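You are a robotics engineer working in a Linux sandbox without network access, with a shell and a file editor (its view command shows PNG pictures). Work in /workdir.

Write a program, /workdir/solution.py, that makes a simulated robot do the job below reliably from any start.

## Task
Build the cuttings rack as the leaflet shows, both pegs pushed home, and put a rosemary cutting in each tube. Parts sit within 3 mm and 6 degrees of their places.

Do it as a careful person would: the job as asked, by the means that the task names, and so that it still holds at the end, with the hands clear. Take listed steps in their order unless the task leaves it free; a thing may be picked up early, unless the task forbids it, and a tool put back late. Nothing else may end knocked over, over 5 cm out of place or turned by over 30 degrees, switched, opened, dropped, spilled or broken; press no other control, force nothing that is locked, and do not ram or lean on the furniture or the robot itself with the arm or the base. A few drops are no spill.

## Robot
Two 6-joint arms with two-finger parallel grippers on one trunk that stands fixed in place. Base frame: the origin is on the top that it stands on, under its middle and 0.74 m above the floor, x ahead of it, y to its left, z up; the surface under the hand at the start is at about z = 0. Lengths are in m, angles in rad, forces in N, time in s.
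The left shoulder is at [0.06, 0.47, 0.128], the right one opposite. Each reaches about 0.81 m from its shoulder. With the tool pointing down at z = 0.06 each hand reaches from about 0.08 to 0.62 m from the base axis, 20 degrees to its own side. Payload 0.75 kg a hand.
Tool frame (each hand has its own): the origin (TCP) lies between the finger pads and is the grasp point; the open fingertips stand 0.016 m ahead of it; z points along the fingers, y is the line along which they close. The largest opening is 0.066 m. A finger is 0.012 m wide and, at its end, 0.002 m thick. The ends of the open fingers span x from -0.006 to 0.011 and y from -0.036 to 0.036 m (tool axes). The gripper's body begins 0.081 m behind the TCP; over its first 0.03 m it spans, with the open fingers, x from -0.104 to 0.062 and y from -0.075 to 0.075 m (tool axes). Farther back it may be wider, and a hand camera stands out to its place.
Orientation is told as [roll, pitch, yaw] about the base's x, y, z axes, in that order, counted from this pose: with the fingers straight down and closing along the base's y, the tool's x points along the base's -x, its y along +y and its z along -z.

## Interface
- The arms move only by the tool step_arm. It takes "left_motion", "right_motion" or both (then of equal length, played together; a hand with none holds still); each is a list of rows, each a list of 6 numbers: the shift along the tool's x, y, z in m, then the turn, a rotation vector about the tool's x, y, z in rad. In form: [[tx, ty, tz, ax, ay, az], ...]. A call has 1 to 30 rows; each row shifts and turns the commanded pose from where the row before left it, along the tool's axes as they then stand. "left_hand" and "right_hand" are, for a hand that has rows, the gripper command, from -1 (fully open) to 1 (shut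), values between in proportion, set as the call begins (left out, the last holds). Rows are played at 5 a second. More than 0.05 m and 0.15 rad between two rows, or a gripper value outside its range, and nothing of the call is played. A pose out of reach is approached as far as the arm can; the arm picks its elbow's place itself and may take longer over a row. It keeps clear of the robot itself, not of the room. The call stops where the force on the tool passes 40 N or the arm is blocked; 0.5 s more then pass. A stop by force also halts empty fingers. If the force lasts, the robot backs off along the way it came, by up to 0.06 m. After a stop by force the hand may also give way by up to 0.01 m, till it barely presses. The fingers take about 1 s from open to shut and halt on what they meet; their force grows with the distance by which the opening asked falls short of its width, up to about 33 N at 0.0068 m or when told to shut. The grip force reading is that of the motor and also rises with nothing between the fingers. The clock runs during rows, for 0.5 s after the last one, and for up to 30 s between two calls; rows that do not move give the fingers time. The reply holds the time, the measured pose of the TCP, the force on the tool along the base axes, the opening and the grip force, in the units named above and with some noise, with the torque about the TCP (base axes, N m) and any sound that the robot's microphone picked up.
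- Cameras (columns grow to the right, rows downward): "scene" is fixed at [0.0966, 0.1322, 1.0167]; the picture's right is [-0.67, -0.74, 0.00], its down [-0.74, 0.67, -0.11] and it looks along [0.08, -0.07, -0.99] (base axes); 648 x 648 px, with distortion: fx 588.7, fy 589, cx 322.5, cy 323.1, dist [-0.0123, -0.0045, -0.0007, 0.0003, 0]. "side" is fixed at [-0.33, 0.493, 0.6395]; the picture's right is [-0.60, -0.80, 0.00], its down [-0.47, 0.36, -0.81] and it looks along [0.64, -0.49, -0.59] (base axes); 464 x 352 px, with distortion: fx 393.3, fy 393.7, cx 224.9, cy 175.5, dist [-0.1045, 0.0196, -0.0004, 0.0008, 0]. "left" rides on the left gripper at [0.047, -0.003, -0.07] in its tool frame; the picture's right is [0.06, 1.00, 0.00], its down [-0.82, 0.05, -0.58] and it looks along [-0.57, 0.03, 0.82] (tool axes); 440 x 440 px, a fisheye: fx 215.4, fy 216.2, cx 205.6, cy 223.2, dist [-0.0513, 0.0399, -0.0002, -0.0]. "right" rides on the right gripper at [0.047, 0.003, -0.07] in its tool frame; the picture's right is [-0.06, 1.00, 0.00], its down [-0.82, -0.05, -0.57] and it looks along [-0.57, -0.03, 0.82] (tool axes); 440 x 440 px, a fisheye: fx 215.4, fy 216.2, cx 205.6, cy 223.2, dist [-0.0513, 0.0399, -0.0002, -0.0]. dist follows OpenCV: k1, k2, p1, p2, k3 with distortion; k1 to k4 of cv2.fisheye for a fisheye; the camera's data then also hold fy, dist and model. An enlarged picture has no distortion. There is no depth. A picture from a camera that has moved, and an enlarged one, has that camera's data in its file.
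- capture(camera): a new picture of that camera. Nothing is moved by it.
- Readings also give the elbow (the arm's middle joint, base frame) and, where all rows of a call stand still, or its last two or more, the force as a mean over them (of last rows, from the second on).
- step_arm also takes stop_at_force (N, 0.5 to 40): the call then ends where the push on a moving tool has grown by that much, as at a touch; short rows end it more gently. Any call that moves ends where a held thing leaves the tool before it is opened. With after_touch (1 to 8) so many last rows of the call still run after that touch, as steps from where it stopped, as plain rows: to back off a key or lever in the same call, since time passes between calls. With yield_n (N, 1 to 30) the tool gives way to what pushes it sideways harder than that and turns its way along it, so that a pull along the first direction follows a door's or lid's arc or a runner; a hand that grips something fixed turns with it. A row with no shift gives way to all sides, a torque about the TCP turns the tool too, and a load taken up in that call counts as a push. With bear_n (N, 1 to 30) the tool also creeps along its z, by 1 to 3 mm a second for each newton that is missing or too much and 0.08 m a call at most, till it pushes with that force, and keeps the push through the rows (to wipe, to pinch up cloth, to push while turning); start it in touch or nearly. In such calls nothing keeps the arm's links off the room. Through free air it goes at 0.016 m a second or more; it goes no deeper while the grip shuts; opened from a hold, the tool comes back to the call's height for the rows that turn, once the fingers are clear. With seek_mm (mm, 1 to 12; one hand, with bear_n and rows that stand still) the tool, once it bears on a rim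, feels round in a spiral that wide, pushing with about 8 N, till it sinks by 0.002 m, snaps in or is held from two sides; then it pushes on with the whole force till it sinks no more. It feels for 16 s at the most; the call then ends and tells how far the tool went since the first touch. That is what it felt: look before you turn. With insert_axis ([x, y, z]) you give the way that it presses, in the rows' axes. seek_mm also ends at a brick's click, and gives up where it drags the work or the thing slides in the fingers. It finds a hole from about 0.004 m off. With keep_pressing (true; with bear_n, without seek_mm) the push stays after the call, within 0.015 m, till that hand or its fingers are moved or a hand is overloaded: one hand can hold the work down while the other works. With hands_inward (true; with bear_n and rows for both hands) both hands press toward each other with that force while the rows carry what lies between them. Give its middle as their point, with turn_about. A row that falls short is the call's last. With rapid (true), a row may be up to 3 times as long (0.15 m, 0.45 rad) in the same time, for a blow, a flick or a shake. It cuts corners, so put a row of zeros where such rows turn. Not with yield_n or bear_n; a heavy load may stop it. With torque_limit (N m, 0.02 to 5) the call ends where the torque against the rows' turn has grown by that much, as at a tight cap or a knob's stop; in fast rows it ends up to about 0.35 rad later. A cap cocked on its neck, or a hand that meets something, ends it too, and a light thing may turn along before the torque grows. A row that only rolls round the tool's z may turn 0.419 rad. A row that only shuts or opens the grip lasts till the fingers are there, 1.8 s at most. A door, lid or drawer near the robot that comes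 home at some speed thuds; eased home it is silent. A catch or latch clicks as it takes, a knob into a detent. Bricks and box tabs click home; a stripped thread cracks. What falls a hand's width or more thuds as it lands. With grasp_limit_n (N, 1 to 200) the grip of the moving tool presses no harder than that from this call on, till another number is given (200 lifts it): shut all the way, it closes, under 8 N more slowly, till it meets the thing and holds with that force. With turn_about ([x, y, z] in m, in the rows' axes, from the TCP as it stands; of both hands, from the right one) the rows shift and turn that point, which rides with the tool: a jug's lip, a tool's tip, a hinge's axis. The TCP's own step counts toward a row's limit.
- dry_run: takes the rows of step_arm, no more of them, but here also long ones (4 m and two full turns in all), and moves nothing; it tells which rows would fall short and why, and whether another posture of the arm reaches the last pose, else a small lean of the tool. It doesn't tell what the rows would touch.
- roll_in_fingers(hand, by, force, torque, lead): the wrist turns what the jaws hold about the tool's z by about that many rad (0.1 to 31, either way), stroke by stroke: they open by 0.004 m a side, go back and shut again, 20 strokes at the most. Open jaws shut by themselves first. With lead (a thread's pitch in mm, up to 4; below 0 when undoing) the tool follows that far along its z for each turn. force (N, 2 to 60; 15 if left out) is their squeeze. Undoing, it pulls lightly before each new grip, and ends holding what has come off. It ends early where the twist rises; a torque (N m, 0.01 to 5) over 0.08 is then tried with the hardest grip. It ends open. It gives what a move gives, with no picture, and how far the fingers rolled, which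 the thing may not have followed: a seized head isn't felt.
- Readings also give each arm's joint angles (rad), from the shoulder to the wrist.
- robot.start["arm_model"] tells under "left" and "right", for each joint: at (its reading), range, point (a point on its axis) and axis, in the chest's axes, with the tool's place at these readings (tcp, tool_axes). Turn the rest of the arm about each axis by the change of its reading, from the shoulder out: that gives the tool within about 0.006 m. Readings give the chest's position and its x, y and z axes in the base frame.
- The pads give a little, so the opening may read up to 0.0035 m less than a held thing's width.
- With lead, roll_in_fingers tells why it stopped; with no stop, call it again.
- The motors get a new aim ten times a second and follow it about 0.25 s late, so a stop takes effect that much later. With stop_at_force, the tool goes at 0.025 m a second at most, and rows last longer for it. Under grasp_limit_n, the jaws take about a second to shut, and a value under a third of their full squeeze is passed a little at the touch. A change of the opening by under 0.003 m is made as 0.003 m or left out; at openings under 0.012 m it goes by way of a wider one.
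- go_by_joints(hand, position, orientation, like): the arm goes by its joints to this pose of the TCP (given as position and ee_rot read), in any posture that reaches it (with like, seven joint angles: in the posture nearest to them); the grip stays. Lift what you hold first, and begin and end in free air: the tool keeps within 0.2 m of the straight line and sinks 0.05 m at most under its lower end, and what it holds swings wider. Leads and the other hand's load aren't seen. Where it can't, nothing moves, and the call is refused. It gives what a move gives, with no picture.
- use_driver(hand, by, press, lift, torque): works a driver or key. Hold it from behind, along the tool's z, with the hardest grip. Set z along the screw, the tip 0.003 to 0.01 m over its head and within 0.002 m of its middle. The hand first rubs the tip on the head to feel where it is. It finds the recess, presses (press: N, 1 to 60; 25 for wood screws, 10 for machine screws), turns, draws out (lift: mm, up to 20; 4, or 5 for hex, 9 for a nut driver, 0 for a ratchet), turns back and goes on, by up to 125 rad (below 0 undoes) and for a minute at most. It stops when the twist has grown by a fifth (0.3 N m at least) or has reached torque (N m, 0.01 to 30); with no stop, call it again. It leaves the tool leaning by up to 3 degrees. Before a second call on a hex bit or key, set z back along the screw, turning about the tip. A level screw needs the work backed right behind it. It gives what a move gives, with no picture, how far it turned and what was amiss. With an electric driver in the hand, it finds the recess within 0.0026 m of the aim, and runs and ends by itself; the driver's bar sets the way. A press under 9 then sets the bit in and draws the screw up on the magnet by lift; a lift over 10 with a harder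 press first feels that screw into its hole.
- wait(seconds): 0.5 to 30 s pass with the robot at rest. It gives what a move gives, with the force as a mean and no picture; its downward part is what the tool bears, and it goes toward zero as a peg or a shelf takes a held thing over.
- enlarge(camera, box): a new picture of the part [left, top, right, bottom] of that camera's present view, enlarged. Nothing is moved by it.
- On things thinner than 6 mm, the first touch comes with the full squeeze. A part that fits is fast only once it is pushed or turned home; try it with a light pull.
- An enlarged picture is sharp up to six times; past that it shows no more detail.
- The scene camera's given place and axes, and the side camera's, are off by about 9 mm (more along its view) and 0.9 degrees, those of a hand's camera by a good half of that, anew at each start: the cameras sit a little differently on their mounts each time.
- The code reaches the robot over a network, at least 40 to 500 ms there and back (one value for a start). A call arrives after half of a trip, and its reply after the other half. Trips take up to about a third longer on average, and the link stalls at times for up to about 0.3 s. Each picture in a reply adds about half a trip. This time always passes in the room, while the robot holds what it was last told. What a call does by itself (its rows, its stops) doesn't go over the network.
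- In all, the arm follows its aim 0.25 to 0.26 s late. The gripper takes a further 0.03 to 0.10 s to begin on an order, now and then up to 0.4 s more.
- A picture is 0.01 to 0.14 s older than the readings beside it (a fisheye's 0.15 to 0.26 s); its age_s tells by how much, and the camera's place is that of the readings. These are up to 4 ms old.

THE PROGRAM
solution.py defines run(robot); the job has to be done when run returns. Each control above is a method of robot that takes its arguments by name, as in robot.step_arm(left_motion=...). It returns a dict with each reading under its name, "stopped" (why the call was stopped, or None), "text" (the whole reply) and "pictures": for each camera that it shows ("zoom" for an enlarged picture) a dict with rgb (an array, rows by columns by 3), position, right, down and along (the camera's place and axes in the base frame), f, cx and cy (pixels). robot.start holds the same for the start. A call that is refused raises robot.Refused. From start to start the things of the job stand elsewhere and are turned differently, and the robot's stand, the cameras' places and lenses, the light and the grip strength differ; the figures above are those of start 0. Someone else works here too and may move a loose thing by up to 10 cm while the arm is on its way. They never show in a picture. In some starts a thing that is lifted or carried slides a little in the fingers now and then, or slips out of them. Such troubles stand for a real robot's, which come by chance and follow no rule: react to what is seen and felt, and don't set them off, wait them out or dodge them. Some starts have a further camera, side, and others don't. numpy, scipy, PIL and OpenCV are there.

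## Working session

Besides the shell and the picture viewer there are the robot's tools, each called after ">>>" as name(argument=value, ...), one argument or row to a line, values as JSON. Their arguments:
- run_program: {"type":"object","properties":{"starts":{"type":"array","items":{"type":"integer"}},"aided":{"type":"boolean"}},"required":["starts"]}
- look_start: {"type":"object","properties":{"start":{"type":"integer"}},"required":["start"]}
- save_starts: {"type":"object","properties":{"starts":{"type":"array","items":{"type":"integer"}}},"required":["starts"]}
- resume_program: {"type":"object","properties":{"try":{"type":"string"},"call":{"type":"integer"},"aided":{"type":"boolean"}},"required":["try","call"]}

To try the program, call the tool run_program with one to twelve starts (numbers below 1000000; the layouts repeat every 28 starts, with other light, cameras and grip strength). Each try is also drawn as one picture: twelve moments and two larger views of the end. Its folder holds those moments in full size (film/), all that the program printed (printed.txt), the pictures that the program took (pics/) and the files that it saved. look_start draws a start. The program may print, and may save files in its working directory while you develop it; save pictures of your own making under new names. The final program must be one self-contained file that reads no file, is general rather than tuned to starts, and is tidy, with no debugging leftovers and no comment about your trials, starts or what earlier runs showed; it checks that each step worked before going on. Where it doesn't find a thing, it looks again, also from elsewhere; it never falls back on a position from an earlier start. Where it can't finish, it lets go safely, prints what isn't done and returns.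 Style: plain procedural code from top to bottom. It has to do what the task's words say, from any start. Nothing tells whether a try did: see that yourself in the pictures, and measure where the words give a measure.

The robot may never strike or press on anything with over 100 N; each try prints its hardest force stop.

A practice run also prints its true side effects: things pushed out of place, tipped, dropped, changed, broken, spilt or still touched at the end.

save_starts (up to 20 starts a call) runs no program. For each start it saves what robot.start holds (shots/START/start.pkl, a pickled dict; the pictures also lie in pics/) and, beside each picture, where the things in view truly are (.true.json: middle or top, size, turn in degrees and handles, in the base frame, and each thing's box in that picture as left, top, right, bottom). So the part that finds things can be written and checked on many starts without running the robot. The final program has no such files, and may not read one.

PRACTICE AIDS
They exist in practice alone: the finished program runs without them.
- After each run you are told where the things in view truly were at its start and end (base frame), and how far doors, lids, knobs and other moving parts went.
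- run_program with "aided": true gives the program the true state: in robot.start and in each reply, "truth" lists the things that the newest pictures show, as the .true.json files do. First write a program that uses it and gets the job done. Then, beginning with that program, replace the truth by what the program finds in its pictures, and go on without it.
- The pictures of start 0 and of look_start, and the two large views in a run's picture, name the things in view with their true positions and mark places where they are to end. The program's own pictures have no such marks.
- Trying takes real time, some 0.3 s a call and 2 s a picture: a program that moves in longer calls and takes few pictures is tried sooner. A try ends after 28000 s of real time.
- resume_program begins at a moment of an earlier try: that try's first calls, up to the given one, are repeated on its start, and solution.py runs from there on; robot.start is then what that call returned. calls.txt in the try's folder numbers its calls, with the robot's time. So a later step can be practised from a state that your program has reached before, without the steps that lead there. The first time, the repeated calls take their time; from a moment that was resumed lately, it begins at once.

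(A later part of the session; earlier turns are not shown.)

```bash
cd /workdir; cat src/p7_calibrating.py src/p8_planning.py
```

```text
# ---------------------------------------------------------------- calibrating

def camera_slope(arm, q):
    """How the tool's pose, in its own frame, changes with each of the arm's errors."""
    back = inv(tool_pose(arm, q))
    changes = [back @ tool_pose(arm, q, arm.errors + change) for change in 1e-4 * np.eye(18)]
    return np.array([[*T[:3, 3], *rotvec(T[:3, :3])] for T in changes]).T / 1e-4


POSE_NOISE = np.diag([0.0004] * 3 + [0.0012] * 3) ** 2


def calibration_postures(job, arm, count, rng):
    """Postures that look at the base from above and that together tell the most about the arm's errors."""
    options = []
    for _ in range(3000):
        turn = rz(arm.side * rng.uniform(-0.3, 1.9)) @ ry(-rng.uniform(-0.1, 1.1)) @ DOWN @ rz(rng.uniform(-np.pi, np.pi))
        target = job.base.pose[:3, 3] + [rng.uniform(0, 0.08), -arm.side * rng.uniform(0, 0.2), 0]
        T = pose(turn, target - turn @ [-0.1, 0, 1] * rng.uniform(0.2, 0.34))
        q = joints_for(arm, T)
        if q is not None and strain(q) < 0.8 and T[2, 3] > 0.2 and len(options) < 80:
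            _, known, clutter = gaps(job, arm_balls(arm, q, WIDEST))
            if known.min() > 0.029 and T[0, 3] < 0.4:
                options.append((q, camera_slope(arm, q)))
    spread, chosen = np.diag(ARM_ERRORS ** 2), []
    for _ in range(min(count, len(options))):
        gains = [np.linalg.slogdet(J @ spread @ J.T + POSE_NOISE)[1] for _, J in options]
        q, J = options.pop(int(np.argmax(gains)))
        spread = spread - spread @ J.T @ np.linalg.solve(J @ spread @ J.T + POSE_NOISE, J @ spread)
        chosen.append(q)
    ordered = [arm.q]
    while chosen:
        ordered.append(chosen.pop(int(np.argmin([path_length(arm, ordered[-1], q) for q in chosen]))))
    return ordered[1:]


def fit_mount(arm, pics):
    """Finds where the camera sits on the hand, from how it sees the fingertips."""
    shape, spread = fingertip_shape(pics[0].opening), doubt(0.0045, 0.0045, 0.007, 0.007)
    views = [(Record(**{**vars(pic), "blinds": []}), shape, []) for pic in pics]

    def place(x):
        return [(arm.mount @ small(x * spread), np.eye(4))] * len(views)

    fit = polish(views, place, search(views, place, np.zeros(6)))
    arm.mount = place(fit.x)[0][0]
    return fit.support


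def learn_from(job, arm, pic):
    """One Kalman step on the arm's errors, from where a picture shows the big parts. Tells whether it fitted."""
    J, tool = camera_slope(arm, pic.q), tool_pose(arm, pic.q)
    root = np.linalg.cholesky(J @ arm.spread @ J.T + POSE_NOISE)
    things = [(part.shape, part.pose) for part in standing(job) if part.kind in PLATES]
    others = solids(job)
    views = [(seat(arm, pic), shape, [other for other in others if other[1] is not T]) for shape, T in things]

    def place(x):
        camera = tool @ small(root @ x) @ arm.mount
        return [(camera, T) for _, T in things]

    fit = polish(views, place, search(views, place, search(views, place, np.zeros(6)), 600))
    DEBUG('learn', fit.support, fit.count, fit.x)
    if fit.support < 0.5 or fit.count < 80 or norm(fit.x) > 7:
        return False
    gain = arm.spread @ J.T @ np.linalg.inv(root).T
    arm.errors = arm.errors + gain @ fit.x
    arm.spread = arm.spread - gain @ (np.eye(6) - fit.covariance) @ gain.T
    return True


def calibrate(job, arm):
    """Looks at the table from several postures and fits the arm's errors. Gives the pictures."""
    pics, rng = [], np.random.default_rng(0)
    for _ in range(3):
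        for q in calibration_postures(job, arm, 8, rng):
            travel(job, arm, q)
            pics.append(hand_picture(job, arm))
        fit_mount(arm, pics)
        for _ in range(2):
            arm.spread = np.diag(ARM_ERRORS ** 2)
            good = [pic for pic in pics if learn_from(job, arm, pic)]
        if len(good) >= 6:
            return [seat(arm, pic) for pic in good]
    raise Setback(f"the {arm.name} hand's pictures do not match the table")


def free_depth(job, pic):
    """For each pixel, how far the view is known to be free: to the bare table, to a known part or not at all."""
    light, (red, blue) = pic.rgb.max(2), np.moveaxis(chroma(pic), 2, 0)
    wood = (red > -0.1) & (blue < 0.14) & (light > 0.25 * np.percentile(light, 75))
    patch = np.ones((pic.rgb.shape[0] // 130 * 2 + 1,) * 2, np.uint8)
    depth = cv2.morphologyEx(9 * wood.astype(np.float32), cv2.MORPH_OPEN, patch)
    parts = [apply(inv(pic.camera) @ T, shape.corners) for shape, T in solids(job)]
    covers = sorted([(norm(X).max() + GRID_STEP, X) for X in parts if X[:, 2].min() > 0.02], key=lambda cover: -cover[0])
    for far, X in covers + [(0.0, apply(T, shape.corners)) for shape, T in pic.blinds]:
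        cv2.fillConvexPoly(depth, cv2.convexHull(to_pixel(pic, X).round().astype(np.int32)), far)
    return cv2.erode(cv2.morphologyEx(depth, cv2.MORPH_CLOSE, patch), np.ones((3, 3), np.uint8))


def map_clutter(job, pics):
    """Distances to whatever else stands on the table: all room that the pictures do not show to be free."""
    points = GRID_LOW + GRID_STEP * np.moveaxis(np.indices(GRID_SIZE), 0, -1).reshape(-1, 3)
    votes = np.zeros(len(points))
    for pic in pics:
        pixels = project(pic, points)
        seen = in_picture(pic, pixels)
        free = free_depth(job, pic)[tuple(pixels[seen].round().astype(int).T[::-1])]
        votes[seen] += (norm(points[seen] - pic.camera[:3, 3]) < free) * (1 if pic.blinds else 2)
    filled = np.logical_and.accumulate(votes.reshape(GRID_SIZE) < 2, 2)
    job.clutter = GRID_STEP * np.where(filled, 0.5 - distance_transform_edt(filled), distance_transform_edt(~filled) - 0.5)


def face_the_lettering(job, pics):
    """Turns the base's frame so that its lettered side, from which the leaflet shows the pegs going in, is at -y."""
    contrast = {-1: [], 1: []}
    for pic in pics:
        eye = apply(inv(job.base.pose), pic.camera[:3, 3])
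        side = int(np.sign(eye[1]))
        face = np.array([(x, 0.045 * side, z) for x in np.arange(-0.07, 0.07, 0.001) for z in np.arange(0.007, 0.018, 0.002)])
        points = apply(job.base.pose, face)
        seen = in_sight(pic, points, solids(job, [job.base]))
        if seen.mean() > 0.6 and side * unit(eye - face.mean(0))[1] > 0.3:
            light = sample(pic.rgb.mean(2, dtype=np.float32), project(pic, points[seen])[None]) + 10
            contrast[side].append(np.percentile(light, 92) / np.percentile(light, 25))
    DEBUG('letters', contrast)
    near, far = (np.median(contrast[side] + [1.35]) for side in (-1, 1))
    if far > near:
        job.base.pose = job.base.pose @ pose(rz(np.pi))


# ---------------------------------------------------------------- planning

def grip(width, closing, height, reach, lean, cost, aside=0.0, widest=66):
    """A way to hold a part. The fingers close at that height on its axis, or aside of it, and reach so far past it.

    All in mm and degrees. They close along one of the part's axes; along x or y and with no lean they point along its -z.
    """
    turn = {"x": rz(np.pi / 2), "y": np.eye(3), "z": rx(np.pi / 2), "-z": rx(-np.pi / 2)}[closing] @ DOWN @ ry(np.radians(lean))
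    pad = np.array([3.5 + aside, 0, 16 - reach]) * MM
    in_tool = inv(pose(turn, UP * height * MM - turn @ pad))
    return Record(width=width * MM, widest=widest * MM, pad=pad, in_tool=in_tool, cost=cost)


# Grips from which the hand's camera sees the place, grips that only shift a part, and the shut fingers on a peg's head.
LEANS, ACROSS, ENDS = range(-45, 91, 15), (-120, -105, -90, -75, -60, 60, 75, 90, 105, 120), ("z", "-z")
SETTING_GRIPS = {
    "upright": [grip(16, "x", 96, 13, lean, (lean / 50) ** 2) for lean in LEANS]
    + [grip(46, "y", 60, 3, lean, 3) for lean in LEANS if abs(lean) > 30],
    "rail": [grip(50, "y", 8 + abs(lean) / 12, 4.5, lean, (lean / 35) ** 2) for lean in LEANS if lean < 60],
    "peg": [grip(20, "y", 15, 5.5, lean, ((abs(lean) - 90) / 40) ** 2 + 0.2 * (lean > 0)) for lean in (*ACROSS, -45, 45)],
    "tube": [grip(25, "y", 110, 10 - abs(lean) / 20, lean, (lean / 70) ** 2) for lean in LEANS],
    "cutting": [grip(29, "y", 9.3, 5, lean, ((abs(lean) - 60) / 45) ** 2) for lean in (-45, -30, 60, 75, 90)],
}
SHIFTING_GRIPS = {
    "upright": [grip(46, "y", 50, 4.5, lean, 0) for lean in ACROSS] + SETTING_GRIPS["upright"],
    "rail": SETTING_GRIPS["rail"],
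    "peg": SETTING_GRIPS["peg"] + [grip(28, axis, 14, -5.5, lean, 2.5) for axis in ENDS for lean in range(-30, 31, 15)]
    + [grip(28, axis, 14, 5, lean, 0.5, 12.5 + abs(lean) / 20) for axis in ENDS for lean in (-15, 0, 15)],
    "tube": [grip(25, "y", height, 6, lean, 0) for lean in ACROSS for height in (30, 62, 95)] + SETTING_GRIPS["tube"],
    "cutting": [grip(29, "y", 8, 4.5, lean, ((abs(lean) - 90) / 60) ** 2) for lean in (*ACROSS, -135, -45, 45, 135)]
    + [grip(24, axis, 2, reach, 0, cost, aside, 32) for axis in ENDS for reach, aside, cost in ((6.5, 10.2, 0.7), (5, -11, 1.5), (-3.5, 0, 3))]
    + [grip(14, axis, 7, -10.4, 0, 6, 0, 24) for axis in ENDS],
}
PRESSES = [grip(0, "y", 28 + 6 * abs(np.sin(np.radians(lean))), 0, lean, ((lean + 45) / 45) ** 2)
           for lean in (-45, -60, -30, -75, -90, 45, 60, 75)]
TURNS = {"upright": 2, "rail": 2, "peg": 4, "tube": 24, "cutting": 24}
LOOK_BACK, HOVER = 0.06, 0.02


def place(kind, at, depth, mouth, into, turn=np.eye(3)):
    """A place in the base's frame. The part goes in by depth; its close fit begins at mouth, both in mm."""
    return Record(kind=kind, pose=pose(turn, np.array(at) * MM), depth=depth * MM, mouth=mouth * MM, into=into, part=None)


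def rack_places():
    return ([place("upright", (x, 0, 8), 16, 16, "base") for x in SLOTS] + [place("rail", (0, 0, 84), 37, 37, "upright")]
            + [place("peg", (x, -25, 8 + PEG_HOLE), 42, 42, "upright", rx(np.pi / 2)) for x in SLOTS]
            + [place("tube", (x, 0, 8), 92, 92, "rail") for x in SOCKETS]
            + [place("cutting", (x, 0, 133), 44, 10, "tube") for x in SOCKETS])


def joined(spot, other):
    """Whether the parts in two places hold each other."""
    return "rail" in (spot.kind, other.kind) or spot.pose[0, 3] == other.pose[0, 3]


def backed(T, by):
    return shifted(T, -T[:3, 2] * by)


def goal_of(job, spot):
    """A place as a goal: the part's pose, the shift from which it goes in, and an extra cost."""
    T = job.base.pose @ spot.pose
    return T, T[:3, 2] * (spot.depth + HOVER), 0.0


def sticks_in(job, spot, kind, T):
    """Whether a part at T sticks in a place, home or not."""
    off = inv(job.base.pose @ spot.pose) @ T
    return spot.kind == kind and norm(off[:2, 3]) < 0.01 and off[2, 3] < spot.depth + 0.005 and off[2, 2] > 0.9


def way_out(job, kind, T):
    """The shift that frees a part at T: back out of its place if it sticks in one, else straight up."""
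    for spot in job.places:
        if sticks_in(job, spot, kind, T):
            goal, way_in, _ = goal_of(job, spot)
            return way_in - goal[:3, 2] * (inv(goal) @ T)[2, 3]
    return UP * (0.076 if T[2, 2] > 0.9 and kind != "rail" else 0.04)


def stations(arm, poses):
    """Joint angles for tool poses along one move and how awkward they are, or None if the arm cannot do it well."""
    postures = []
    for T in poses:
        q = joints_for(arm, T)
        if q is None or q[2] < 0.5 or q[4] < 0.25 or (q - JOINT_LOW).min() < 0.06 or (JOINT_HIGH - q).min() < 0.04:
            return None
        postures.append(q)
    stops = sum(np.abs(postures - stop).max(1).min() < 0.25 for stop in arm.stops)
    return (max(map(strain, postures)) + 3 * stops, postures) if np.ptp(postures, axis=0).max() < 1 else None


def crowding(job, arm, postures, opening, but):
    """The cost of how near the arm comes to other things, infinite at a touch. In the last posture the hand is wide open."""
    balls = np.vstack([arm_balls(arm, q, WIDEST if q is postures[-1] else opening) for q in postures])
    (table, known, clutter), body = gaps(job, balls, but), balls[:, 3] > 0.01
    near = np.minimum(table[body].min(), known[body].min() + job.slack), known[~body].min() + job.slack
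    if near[0] < 0.004 or near[1] < 0.001 or table.min() < 0.0012:
        return np.inf
    return np.maximum(0, 1 - np.array([*near, clutter.min()]) / [0.018, 0.007, 0.012]) ** 2 @ [4, 4, 3]


def cheapest(job, arm, options, hold, limit):
    """The best of some moves (tool poses, the part's pose, extra cost, parts to leave out), with its finger opening."""
    reachable = [(found[0] + extra, found[1], T, but) for poses, T, extra, but in options
                 if extra < limit and (found := stations(arm, poses))]
    best = Record(cost=limit, pose=None)
    for cost, postures, T, but in sorted(reachable, key=lambda option: option[0]):
        for room, tight in ((0.016, 0), (0.01, 0.3), (0.006, 1), (0.003, 4)):
            if cost + tight < best.cost:
                opening = min(hold.width + room, hold.widest)
                total = cost + tight + crowding(job, arm, postures, opening, but)
                if total < best.cost:
                    best = Record(cost=total, pose=T, opening=opening, parts=but)
    return best


def turned(T, count):
    """A pose turned about its own z in so many even steps."""
    return [T @ pose(rz(2 * np.pi * k / count)) for k in range(count)]


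def picks(job, parts, arm, hold):
    """The moves that take one of the parts with a grip. At a cost, the fingers may brush loose cuttings aside."""
    for part in parts:
        out = way_out(job, part.kind, part.pose)
        tried = sum(0.3 + 1.2 * (name == arm.name and other is hold) for at, name, other in job.tried
                    if norm(at - middle_of(part.shape, part.pose)) < 0.015)
        for T in turned(part.pose, TURNS[part.kind]):
            tool = T @ inv(hold.in_tool)
            if tool[2, 2] < -0.1 and abs(tool[2, 1]) < 0.72:
                poses = [tool, backed(tool, 0.025), shifted(tool, out), backed(tool, LOOK_BACK)]
                yield poses, T, 3 * tool[2, 1] ** 2 + tried, [part]
                yield poses, T, 3 * tool[2, 1] ** 2 + tried + 10, [part, *loose(job, "cutting")]


def puts(goals, turns, in_tool):
    """The moves that take a held part to one of the goals."""
    for goal, way_in, extra in goals:
        for T in turned(goal, turns):
            tool = T @ inv(in_tool)
            if tool[2, 2] < 0.2:
                yield [tool, shifted(tool, way_in / 2), shifted(tool, way_in), backed(tool, LOOK_BACK)], T, extra, []


def plan(job, parts, goals, grips, limit):
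    """The best arm and grip to take one of the parts to one of the goals."""
    best, kind = Record(cost=limit, arm=None), parts[0].kind
    for hold in sorted(grips[kind], key=lambda hold: hold.cost):
        for arm in job.arms:
            pick = cheapest(job, arm, picks(job, parts, arm, hold), hold, best.cost - hold.cost)
            if pick.pose is not None:
                put = cheapest(job, arm, puts(goals, TURNS[kind], hold.in_tool), hold, best.cost - hold.cost - pick.cost)
                if put.pose is not None:
                    best = Record(cost=hold.cost + pick.cost + put.cost, arm=arm, hold=hold, pick=pick, put=put)
    return best


def resting_goals(job, kind, rests):
    """Goals for putting a part down, turned any way, on the two emptiest spots of the table."""
    spots = np.array(grid((0.2, -0.2), (0.48, 0.3), 0.02, 0.02))
    room = np.minimum(*gaps(job, np.insert(spots, 3, 0.1, 1))[1:]) - 0.1 * norm(spots[:, :2] - (0.33, 0.0))
    chosen = spots[room.argmax()], spots[(room - (norm(spots - spots[room.argmax()]) < 0.06)).argmax()]
    poses = [pose(rz(k * np.pi / 4), spot * [1, 1, 0] + MM * UP) @ rest for spot in chosen for rest in rests for k in range(8)]
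    return [(T, 0.04 * UP, 0.0) for T in poses
            if np.min(gaps(job, np.insert(apply(T, SHAPES[kind].points), 3, 0, 1))[1:]) > 0.008]


def plan_shift(job, parts, spot, limit):
    """The best way to lay one of the parts down elsewhere, so that it can be set in from there."""
    goals = []
    for T, way_in, _ in resting_goals(job, spot.kind, [RESTS[spot.kind]]):
        onward = plan(job, [make_part(spot.kind, T)], [goal_of(job, spot)], SETTING_GRIPS, min(limit, 5))
        if onward.arm:
            goals.append((T, way_in, onward.cost))
    return plan(job, parts, goals, SHIFTING_GRIPS, limit)


def easiest_pick(job, part):
    """The cost of the easiest way to get a part off the table."""
    cost = 20.0
    for hold in SHIFTING_GRIPS[part.kind]:
        for arm in job.arms:
            cost = cheapest(job, arm, picks(job, [part], arm, hold), hold, cost).cost
    return cost


def vantage(job, point, distance):
    """A free arm and an easy, clear posture from which it looks down on a point, from a side drawn by lot; or None."""
    side, best = job.rng.uniform(-np.pi, np.pi), (np.inf, None)
    for arm in [arm for arm in job.arms if not arm.held] * 300:
        lean, aside, roll = job.rng.uniform([0.1, -np.pi, -np.pi], [0.7, np.pi, np.pi])
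        camera = rz(side + aside) @ ry(lean) @ DOWN @ rz(roll)
        turn = camera @ ry(0.35)
        q = joints_for(arm, pose(turn, point - camera[:, 2] * distance - turn @ arm.mount[:3, 3]))
        if q is not None and (cost := strain(q) + abs(lean - 0.45) + 0.3 * abs(aside)) < best[0]:
            if np.min(gaps(job, arm_balls(arm, q, WIDEST))) > 0.02:
                best = cost, (arm, q)
    return best[1]
```

```bash
cd /workdir; cat src/p9_handling.py src/pz_main.py
```

```text
# ---------------------------------------------------------------- measuring from the hand

def held_pose(arm):
    return tool_pose(arm) @ arm.in_tool


def in_hand(job):
    return [(arm.held.shape, held_pose(arm)) for arm in job.arms if arm.held]


def look_down(job, point, distance):
    """A picture of a point from above, taken by a free hand, from another side each time."""
    found = vantage(job, point, distance)
    if found is None:
        return None
    set_fingers(job, found[0], WIDEST)
    travel(job, *found)
    return hand_picture(job, found[0])


def look_at(job, arm, part, across):
    """Measures a loose part from the hand."""
    spread = doubt(across, 0.001, 0.006 if part.kind == "rail" else 0.025, min(0.15, across / size_of(part.shape)))
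    score, T = appraise(job, [hand_picture(job, arm)], part.kind, part.pose, spread, [part])
    DEBUG('look', part.kind, score, (T - part.pose)[:3, 3] * 1000, np.degrees(rotvec(T[:3, :3] @ part.pose[:3, :3].T)))
    if score < 0.8 * ENOUGH[part.kind]:
        part.state = "lost"
        raise Setback(f"the {part.kind} is not where it was")
    moved, part.pose = norm((T - part.pose)[:3, 3]), T
    if moved > 0.01:
        raise Setback(f"the {part.kind} has moved")


def slipped_out(arm):
    return arm.opening < min(arm.hold.width - 0.006, 0.012)


def grip_fit(job, arm, pic, swing, shift, turn):
    """Fits the held part, swung about the pads by an angle. Gives how well it fits, and its pose in the tool."""
    tool, pad = tool_pose(arm, pic.q), pose(p=arm.hold.pad)
    T = tool @ pad @ pose(ry(swing)) @ inv(pad) @ arm.in_tool
    spread = np.array([shift, 0.0007, shift, 0.015, turn * (0.4 if arm.held.kind == "rail" else 1), 0.015])
    fit = fit_things([pic], [(arm.held.shape, T)], solids(job), spread, tool @ pad)
    return fit.support * min(1, fit.count / 60), inv(tool) @ fit.change @ T


def measure_grip(job, arm, pic, may_have_swung=False):
    """Measures how the held part sits in the fingers. Tells whether the picture shows it."""
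    if slipped_out(arm):
        raise Setback(f"the {arm.held.kind} has slipped out of the fingers")
    fits = [(0.0, *grip_fit(job, arm, pic, 0, 0.0015, 0.04)), (0.03, *grip_fit(job, arm, pic, 0, 0.007, 0.2))]
    if may_have_swung and max(fit[1] for fit in fits) < 0.62:
        fits += [(0.13, *grip_fit(job, arm, pic, swing, 0.004, 0.12)) for swing in np.arange(-1.5, 1.6, 0.25)]
    score, in_tool = max(((score - handicap, T) for handicap, score, T in fits), key=lambda fit: fit[0])
    DEBUG('grip', arm.held.kind, [round(float(f[1]), 2) for f in fits], (in_tool @ inv(arm.in_tool) @ pose(p=arm.hold.pad))[:3, 3] * 1000 - arm.hold.pad * 1000, np.degrees(rotvec((in_tool @ inv(arm.in_tool))[:3, :3])))
    if score > 0.8 * ENOUGH[arm.held.kind]:
        arm.in_tool = in_tool
    return score > 0.8 * ENOUGH[arm.held.kind]


def check_grip(job, arm, pic):
    if not measure_grip(job, arm, pic, True):
        raise Setback(f"the {arm.held.kind} is not in the fingers as it was")


def move_rack(job, T):
    """Notes a new pose of the base, and of the parts that are set in it."""
    job.base.pose = T
    for spot in job.places:
        if spot.part:
            spot.part.pose = T @ spot.pose


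def measure_rack(job, pic):
    """Measures where the rack stands now. Tells whether the picture shows it about where it was."""
    move_rack(job, pose(rz(heading(job.base.pose)), job.base.pose[:3, 3] * [1, 1, 0]))
    firm = [job.base] + [spot.part for spot in job.places[:3] if spot.part]
    fit = fit_things([pic], [(part.shape, part.pose) for part in firm], solids(job, firm) + in_hand(job),
                     doubt(0.003, 0.0015, 0.002, 0.02))
    DEBUG('rack', fit.support, fit.count, fit.x * [3, 3, 1.5, 0.11, 0.11, 1.1])
    if fit.support > 0.42:
        move_rack(job, fit.change @ job.base.pose)
    return fit.support > 0.42


def measure_seat(job, pic, spot):
    """How well a picture shows a part in or over its place, and that part's pose counted from the place."""
    goal, fits = job.base.pose @ spot.pose, []
    for height in {"tube": (0, 0.007, 0.014, 0.088), "rail": (0, 0.008, 0.017, 0.035)}.get(spot.kind, (0, 0.006, 0.012)):
        spread = doubt(0.002, 0.002, 0.015, 0.015)
        score, T = appraise(job, [pic], spot.kind, goal @ pose(p=UP * height), spread, [spot.part])
        fits.append((score - 0.04 * (height > 0), inv(goal) @ T))
    DEBUG('seat', spot.kind, [round(float(f[0]), 2) for f in fits], max(fits, key=lambda fit: fit[0])[1], np.degrees(rotvec(max(fits, key=lambda fit: fit[0])[1][:3, :3])))
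    return max(fits, key=lambda fit: fit[0])


def check_seats(job, spots, pic=None):
    """Checks that parts sit in their places, but for those that later parts hold. One that shows wrong from several
    sides, and right from none, is given up."""
    doubtful = [(spot, []) for k, spot in enumerate(job.places) if spot.part and any(spot is other for other in spots)
                and not any(later.part and joined(spot, later) for later in job.places[k + 1:])]
    for _ in range(5 + len(doubtful) // 2):
        spot, misses = min(doubtful, key=lambda case: len(case[1]), default=(None, None))
        if spot is None or len(misses) >= 3:
            break
        pic = pic or look_down(job, middle_of(spot.part.shape, spot.part.pose), 0.22)
        for spot, misses in doubtful if pic and measure_rack(job, pic) else ():
            score, off = measure_seat(job, pic, spot)
            if (score > 0.8 * ENOUGH[spot.kind] and norm(off[:2, 3]) < 0.003 and angle(off[:3, 2], UP) < 0.09
                    and abs(off[2, 3]) < (0.015 if spot.kind == "peg" else 0.0025)):
                doubtful = [case for case in doubtful if case[0] is not spot]
            elif len(visible_edges(pic, pic.camera, spot.part.shape, spot.part.pose, solids(job, [spot.part]))[0]) > 50:
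                misses.append((score, off))
        pic = None
    wrong = [(spot, *max(misses, key=lambda miss: miss[0])) for spot, misses in doubtful if len(misses) >= 2]
    for spot, score, off in wrong:
        spot.part.state = "loose" if score > ENOUGH[spot.kind] else "lost"
        spot.part.pose, spot.part = job.base.pose @ spot.pose @ off, None
    if wrong:
        raise Setback(f"a {wrong[0][0].kind} does not sit in its place")
    if any(not misses for _, misses in doubtful):
        raise Setback("the rack is not to be seen where it was")


# ---------------------------------------------------------------- handling

SQUEEZE = {"upright": 30, "rail": 30, "peg": 30, "tube": 14, "cutting": 10}
TIPS = {"upright": [(0, 0, 0)], "rail": [(x * MM, 0, 0) for x in SLOTS], "peg": [(0, 0, -0.052)], "tube": [(0, 0, 0)],
        "cutting": [(0, 0, -0.01)]}
# The way in, in mm above the seat. Each run of stages begins over an edge on which the part may catch.
RUNS = {"upright": [(19, 13, 9, 3)], "rail": [(40, 34, 30), (30, 24, 20), (20, 13), (13, 7, 3)],
        "peg": [(47, 42, 37, 33), (33, 29, 25, 20), (20, 15, 10, 6, 3)],
        "tube": [(95, 89, 85), (85, 74, 55, 35, 25, 19), (19, 13, 7), (7, 3)], "cutting": [(13, 7, 3)]}


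def pick_up(job, choice):
    """Looks at the chosen part from near by, grips it, lifts it and checks that it came along."""
    arm, hold, part = choice.arm, choice.hold, choice.pick.parts[0]
    part.pose = choice.pick.pose
    job.tried.append((middle_of(part.shape, part.pose), arm.name, hold))
    set_fingers(job, arm, WIDEST)
    travel(job, arm, joints_for(arm, backed(part.pose @ inv(hold.in_tool), LOOK_BACK)))
    look_at(job, arm, part, 0.004)
    set_fingers(job, arm, choice.pick.opening)
    slide(job, arm, backed(part.pose @ inv(hold.in_tool), 0.03))
    look_at(job, arm, part, 0.0015)
    for back in (0.018, 0.008, 0.0):
        slide(job, arm, backed(part.pose @ inv(hold.in_tool), back))
    miss = apply(inv(tool_pose(arm)) @ part.pose @ inv(hold.in_tool), hold.pad) - hold.pad
    DEBUG('arrive', miss * 1000)
    if norm(miss) > 0.005:
        raise Setback(f"the fingers did not get round the {part.kind}")
    set_fingers(job, arm, 0.0, grasp_limit_n=SQUEEZE[part.kind])
    DEBUG('closed', arm.opening * 1000)
    if not hold.width - 0.006 < arm.opening < hold.width + 0.004:
        set_fingers(job, arm, choice.pick.opening)
        raise Setback(f"the fingers did not close on the {part.kind}")
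    arm.held, arm.hold, arm.in_tool, arm.goes, part.state = part, hold, shifted(hold.in_tool, miss * [1, 0, 1]), 0, "held"
    slide(job, arm, shifted(tool_pose(arm), way_out(job, part.kind, part.pose)))
    check_grip(job, arm, hand_picture(job, arm))


def let_go(job, arm, opening):
    """Opens the fingers without a jerk and draws the hand back."""
    arm.held.pose = held_pose(arm)
    drive(job, arm, [arm.q])
    set_fingers(job, arm, opening)
    arm.held.state, arm.held = "loose", None
    slide(job, arm, backed(tool_pose(arm), LOOK_BACK))
    set_fingers(job, arm, WIDEST)


def lay_down(job, arm, goals):
    """Puts the held part down at the best of the goals and looks where it has come to rest."""
    part, put = arm.held, cheapest(job, arm, puts(goals, TURNS[arm.held.kind], arm.in_tool), arm.hold, 60.0)
    if put.pose is None:
        raise Setback(f"the {part.kind} cannot be put down from this grip")
    travel(job, arm, joints_for(arm, shifted(put.pose, way_out(job, part.kind, put.pose)) @ inv(arm.in_tool)))
    measure_grip(job, arm, hand_picture(job, arm))
    for height in (0.015, 0.006, 0.0):
        slide(job, arm, shifted(put.pose, height * UP) @ inv(arm.in_tool))
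    let_go(job, arm, put.opening)
    part.pose = put.pose
    look_at(job, arm, part, 0.004)


def put_aside(job, arm):
    """Frees a hand: its part goes on the table, lying or standing, or else back to where it was taken from."""
    part = arm.held
    rests = [RESTS[part.kind], np.eye(4)] if part.kind in ("upright", "tube") else [RESTS[part.kind]]
    lay_down(job, arm, resting_goals(job, part.kind, rests) + [(part.pose, way_out(job, part.kind, part.pose), 10.0)])


def take_aim(job, arm, spot, local):
    """Measures the held part, the rack and the parts that are to take it. Gives the pose where it is to end."""
    pic = hand_picture(job, arm)
    check_grip(job, arm, pic)
    if not measure_rack(job, pic):
        raise Setback("the rack is not where it was")
    goal = job.base.pose @ local
    takers = [other.part for other in job.places if other.kind == spot.into and joined(spot, other)]
    if not takers:
        return goal
    fit = fit_things([pic], [(part.shape, part.pose) for part in takers], solids(job, takers) + in_hand(job),
                     doubt(0.001, 0.0005, 0.003, 0.004), pose(p=apply(goal, TIPS[spot.kind]).mean(0)))
    DEBUG('taker', fit.support, fit.count, fit.x * [1, 1, 0.5, 0.17, 0.17, 0.23])
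    return fit.change @ goal if fit.support > 0.8 * ENOUGH[spot.into] else goal


def given_way(job, kind, goal, height):
    """Where a place is while its part goes in: the uprights lean away from a peg, as far as their play lets them."""
    pivot, lean = job.base.pose @ pose(p=(0, 0.023, 0.024)), 0.06 * np.clip((0.038 - height) / 0.011, 0, 1)
    return pivot @ pose(rx(-lean)) @ inv(pivot) @ goal if kind == "peg" else goal


def progress(job, arm, goal, height):
    """How far the held part lags behind a height over its place, and by how much its tips miss sideways."""
    tips = np.array(TIPS[arm.held.kind])
    off = apply(inv(given_way(job, arm.held.kind, goal, height)) @ held_pose(arm), tips) - tips
    return off[:, 2].max() - height, norm(off[:, :2]).max()


def bring(job, arm, goal, height, touching=False):
    """Takes the held part to a height over its place. Gives its progress."""
    target = given_way(job, arm.held.kind, goal, height) @ pose(p=UP * height)
    slide(job, arm, target @ inv(arm.in_tool), 0.3 if touching else 0.4, touching)
    DEBUG('bring', height * 1000, 'T' if touching else 'F', (inv(target) @ held_pose(arm))[:3, 3] * 1000, np.array(progress(job, arm, goal, height)) * 1000, job.robot.last[arm.name + '_force'] @ goal[:3, :3])
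    return progress(job, arm, goal, height)


def line_up(job, arm, goal, height):
    """Comes to a height over the place from a little higher, anew until the held part is well in line."""
    for again in range(4):
        for above in (0.009, 0.004, 0.0)[not again:]:
            lag, miss = bring(job, arm, goal, height + above)
            if lag > 0.006:
                arm.bias = np.zeros(6)
                raise Setback(f"the {arm.held.kind} has met something short of its place")
        if miss < 0.001 + 0.0002 * again:
            return


def aside(kind, catches):
    """Where a part is tried after catching: ever farther round its place. A tube is leaned, as the rail holds its middle."""
    way, top = np.sqrt(catches) * rz(2.4 * catches)[:, 0], pose(p=0.13 * UP)
    return top @ pose(rot(np.cross(way * [0.01, 0.006, 0], UP))) @ inv(top) if kind == "tube" else pose(p=0.00045 * way)


def feed(job, arm, spot, local):
    """Feeds the held part in by short stages, which bounds the push. Where it catches, it is tried a little aside.

    A tube that catches is drawn right out, as it may have turned in the fingers and the rail hides its end.
    """
    goal, runs, step, catches, anew = take_aim(job, arm, spot, local), RUNS[spot.kind], 0, 0, True
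    while step < len(runs):
        top, *stages = np.array(runs[step]) * MM
        if anew:
            bring(job, arm, goal @ aside(spot.kind, catches), top + 0.009, catches > 0)
            if catches == 10:
                raise Setback(f"the {spot.kind} does not go in")
            goal = take_aim(job, arm, spot, local) if top > spot.mouth else goal
            line_up(job, arm, goal @ aside(spot.kind, catches), top)
        for stage in stages:
            if bring(job, arm, goal @ aside(spot.kind, catches), stage, True)[0] > 0.0035:
                break
        measure_grip(job, arm, hand_picture(job, arm))
        anew = progress(job, arm, goal, stages[-1])[0] > 0.0028
        if anew:
            DEBUG('caught', spot.kind, progress(job, arm, goal, 0)[0] * 1000)
            step, catches = 0 if spot.kind == "tube" else step, catches + 1
        else:
            step, catches = step + 1, catches if spot.kind == "tube" else 0
    return goal


def set_in(job, arm, spot):
    """Takes the held part to its place, feeds it in, presses it home, lets it go and checks its seat."""
    part, put = arm.held, cheapest(job, arm, puts([goal_of(job, spot)], TURNS[spot.kind], arm.in_tool), arm.hold, 60.0)
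    arm.goes += 1
    if put.pose is None:
        raise Setback(f"the {spot.kind} cannot be set in from this grip")
    local = inv(job.base.pose) @ put.pose
    travel(job, arm, joints_for(arm, put.pose @ pose(p=UP * (spot.depth + HOVER)) @ inv(arm.in_tool)))
    goal = feed(job, arm, spot, local)
    for depth in (0.002, 0.005):
        bring(job, arm, goal, -depth, True)
        measure_grip(job, arm, hand_picture(job, arm))
        if progress(job, arm, goal, 0.0)[0] < 0.0007:
            break
    if spot.kind == "peg":
        slide(job, arm, goal @ inv(arm.in_tool), 0.1, True)
    let_go(job, arm, put.opening)
    part.state, part.pose, spot.part = "set", goal, part
    check_seats(job, [spot], hand_picture(job, arm))


def press_home(job, spot):
    """Looks how far a peg stands out, and pushes it home with the shut fingers. Tells whether that was needed."""
    near = goal_of(job, spot)[0] @ pose(p=0.008 * UP)
    options = [(cheapest(job, arm, puts([(near, near[:3, 2] * 0.012, hold.cost)], 16, hold.in_tool), hold, 40.0), arm, hold)
               for hold in PRESSES for arm in job.arms]
    put, arm, hold = min(options, key=lambda option: option[0].cost)
    DEBUG('press', arm.name, put.cost, [k for k, h in enumerate(PRESSES) if h is hold])
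    if put.pose is None:
        raise Setback("no hand gets at a peg's head")
    local = inv(job.base.pose) @ put.pose @ pose(p=-0.008 * UP)

    def tool_at(height):
        return job.base.pose @ local @ pose(p=UP * height) @ inv(hold.in_tool)

    set_fingers(job, arm, WIDEST)
    travel(job, arm, joints_for(arm, backed(tool_at(0.008), LOOK_BACK)))
    for pushes in range(5):
        pic = hand_picture(job, arm)
        score, off = measure_seat(job, pic, spot) if measure_rack(job, pic) else (0.0, None)
        if score < 0.8 * ENOUGH["peg"]:
            raise Setback("a peg is not to be seen in its place")
        if off[2, 3] < 0.001 + 0.00025 * pushes:
            return pushes > 0
        set_fingers(job, arm, 0.0, grasp_limit_n=10)
        for height in (0.012, 0.006, 0.003):
            slide(job, arm, tool_at(off[2, 3] + height))
        for height in (off[2, 3] / 2, -0.0015 * (pushes + 1), 0.004):
            slide(job, arm, tool_at(height), 0.1, True)
            DEBUG('push', height * 1000, (inv(tool_at(0) @ hold.in_tool) @ tool_pose(arm) @ hold.in_tool)[:3, 3] * 1000)
        slide(job, arm, backed(tool_at(0.008), LOOK_BACK))
        set_fingers(job, arm, WIDEST)
    raise Setback("a peg does not go home")


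def secure_pegs(job):
    """Pushes both pegs home, and looks again, as a push on one may shake the other."""
    for _ in range(3):
        if not any([press_home(job, spot) for spot in job.places if spot.kind == "peg"]):
            return


# ---------------------------------------------------------------- the job

def look_around(job, kind):
    """Searches the table from the hands for the missing parts of a kind, beginning round the rack."""
    spots = grid((0.1, -0.45), (0.55, 0.55), 0.25)
    for spot in sorted(spots, key=lambda spot: norm(spot - job.last_seen)):
        if count_of(job, kind) < WANTED[kind] and (pic := look_down(job, spot, 0.32)):
            find(job, pic, kind)


def get_ready(job):
    """Finds the parts, calibrates both arms and maps what else stands on the table."""
    job.parts, pic = [], scene_picture(job)
    for kind in ("leaflet", *PLATES):
        find(job, pic, kind)
    look_around(job, "base")
    if not loose(job, "base"):
        raise Setback("the base is not to be seen")
    job.parts = [part for part in job.parts if part.kind in PLATES]
    level_scene_camera(job, pic)
    find_mast(job, pic)
    job.base = loose(job, "base")[0]
    job.base.state = "set"
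    for kind in WANTED:
        find(job, pic, kind)
    pics = [pic] + [seen for arm in job.arms for seen in calibrate(job, arm)]
    map_clutter(job, pics)
    face_the_lettering(job, pics)
    job.ready = True


def find_rack(job, pic):
    """Finds the rack again where someone has moved it."""
    was, firm = job.base.pose, [job.base] + [spot.part for spot in job.places[:3] if spot.part]
    spots, fits = grid(was[:2, 3] - 0.15, was[:2, 3] + 0.15, 0.15), []
    for T in [was] + list(islice(sweep(pic, "base", spots, 0.075, []), 6)):
        move_rack(job, T if T[:3, 0] @ was[:3, 0] > 0 else T @ pose(rz(np.pi)))
        fit = fit_things([pic], [(part.shape, part.pose) for part in firm], solids(job, firm), doubt(0.003, 0.001, 0.003, 0.04))
        fits.append((fit.support + 0.05 * (T is was), fit.change @ job.base.pose))
    score, T = max(fits, key=lambda fit: fit[0])
    DEBUG('findrack', [round(float(f[0]), 2) for f in fits], (T - was)[:3, 3] * 1000)
    move_rack(job, T if score > 0.45 else was)


def survey(job):
    """Looks over the table again: checks where the parts are and finds those that are missing."""
    pic = scene_picture(job)
    find_rack(job, pic)
    for part in standing(job):
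        if part.state == "loose":
            score, T = appraise(job, [pic], part.kind, part.pose, doubt(0.002, 0.001, 0.003, 0.02), [part])
            DEBUG('survey', part.kind, score, (T - part.pose)[:3, 3] * 1000)
            if score < 0.8 * ENOUGH[part.kind]:
                part.state = "lost"
    for kind in WANTED:
        find(job, pic, kind)


def get_clear(job, arm):
    """Takes a hand away from what it is close to, with its part if it still has one and if that comes free."""
    if arm.held and slipped_out(arm):
        job.last_seen, arm.held.state, arm.held = held_pose(arm)[:3, 3], "lost", None
    load = arm.held and (arm.held.shape, arm.in_tool)
    if np.min(gaps(job, arm_balls(arm, arm.q, arm.opening, load))) < 0.015:
        away = way_out(job, arm.held.kind, held_pose(arm)) if arm.held else -0.04 * tool_pose(arm)[:3, 2]
        try:
            slide(job, arm, shifted(tool_pose(arm), away), 0.3)
        except Setback:
            if arm.held:
                let_go(job, arm, arm.opening + 0.008)


def recover(job):
    """Gets the hands clear after a setback and takes stock."""
    note(job, job.robot.wait(seconds=2.0))
    for arm in job.arms:
        get_clear(job, arm)
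    survey(job)
    check_seats(job, job.places)


def next_place(job):
    """The leaflet's next step. Like parts go in from right to left, but for the cuttings, which come from the right."""
    empty = [spot for spot in job.places if spot.part is None]
    alike = [spot for spot in empty if spot.kind == empty[0].kind]
    return min(alike, key=lambda spot: goal_of(job, spot)[0][1, 3] * (-1 if spot.kind == "cutting" else 1), default=None)


def move_over(job, shift):
    pick_up(job, shift)
    lay_down(job, shift.arm, [(shift.put.pose, 0.04 * UP, 0.0)])


def free_cuttings(job):
    """Lays those cuttings elsewhere that the finished rack would shut in."""
    rack = [make_part(spot.kind, job.base.pose @ spot.pose) for spot in job.places if spot.kind != "cutting"]
    for part in loose(job, "cutting"):
        later = easiest_pick(Record(**{**vars(job), "parts": job.parts + rack}), part)
        if later > 5 and later > easiest_pick(job, part) + 3 and (shift := plan_shift(job, [part], job.places[-1], later)).arm:
            move_over(job, shift)


def advance(job, spot):
    """Fills a place, or lays a part for it where it is easier to take."""
    for arm in job.arms:
        if arm.held:
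            return set_in(job, arm, spot) if arm.held.kind == spot.kind and arm.goes < 2 else put_aside(job, arm)
    if not loose(job, spot.kind):
        look_around(job, spot.kind)
    parts = [part for part in loose(job, spot.kind) if sticks_in(job, spot, part.kind, part.pose)] or loose(job, spot.kind)
    if not parts:
        raise Setback(f"no {spot.kind} is to be seen")
    for job.slack in (0.0, 0.002, 0.004):
        direct = plan(job, parts, [goal_of(job, spot)], SETTING_GRIPS, 30.0)
        shift = plan_shift(job, parts, spot, direct.cost - 2) if direct.cost > 3.5 else Record(arm=None)
        DEBUG('plan', spot.kind, job.slack * 1000, direct.arm and direct.arm.name, direct.cost, direct.arm and np.degrees(angle(direct.hold.in_tool[:3, 2], -UP)), shift.arm and (shift.arm.name, shift.cost, shift.hold.width * 1000, shift.hold.pad * 1000))
        if shift.arm:
            return move_over(job, shift)
        if direct.arm:
            return pick_up(job, direct)
    raise Setback(f"no {spot.kind} can be gripped where it is")


def work(job):
    """Goes through the leaflet's steps that are left, and checks the whole at the end."""
    if not any(spot.part for spot in job.places) and not in_hand(job):
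        free_cuttings(job)
    while spot := next_place(job):
        advance(job, spot)
        if spot.kind == "peg" and all(other.part for other in job.places if other.kind == "peg"):
            secure_pegs(job)
    check_seats(job, job.places)
    secure_pegs(job)


def build(robot):
    start = robot.start
    job = Record(robot=robot, arms=[make_arm(start, "left", -1), make_arm(start, "right", 1)], parts=[], base=None,
                 places=rack_places(), tried=[], slack=0.0, mast=np.eye(4), height_doubt=0.01, ready=False, last_seen=np.array([0.3, 0.0, 0.0]),
                 rng=np.random.default_rng(0), lenses={name: make_picture(data) for name, data in start["pictures"].items()},
                 clutter=np.zeros(GRID_SIZE) + GRID_LOW[2] + GRID_STEP * np.arange(GRID_SIZE[2]) - 0.15)
    robot.job = job
    finish(job)


def finish(job):
    done = False
    for attempt in range(20):
        try:
            if not job.ready:
                get_ready(job)
            elif attempt:
                recover(job)
            work(job)
            done = True
            break
        except (Setback, job.robot.Refused) as setback:
            DEBUG('setback', setback)
            print(f"Setback: {setback}")
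    for arm in job.arms:
        try:
            get_clear(job, arm)
            if arm.held:
                put_aside(job, arm)
            park(job, arm)
        except (Setback, job.robot.Refused) as setback:
            print(f"Setback: {setback}")
    empty = [spot.kind for spot in job.places if spot.part is None]
    print("The rack is built and planted." if done else f"Not done: {', '.join(empty) or 'the last check of the pegs'}.")
```

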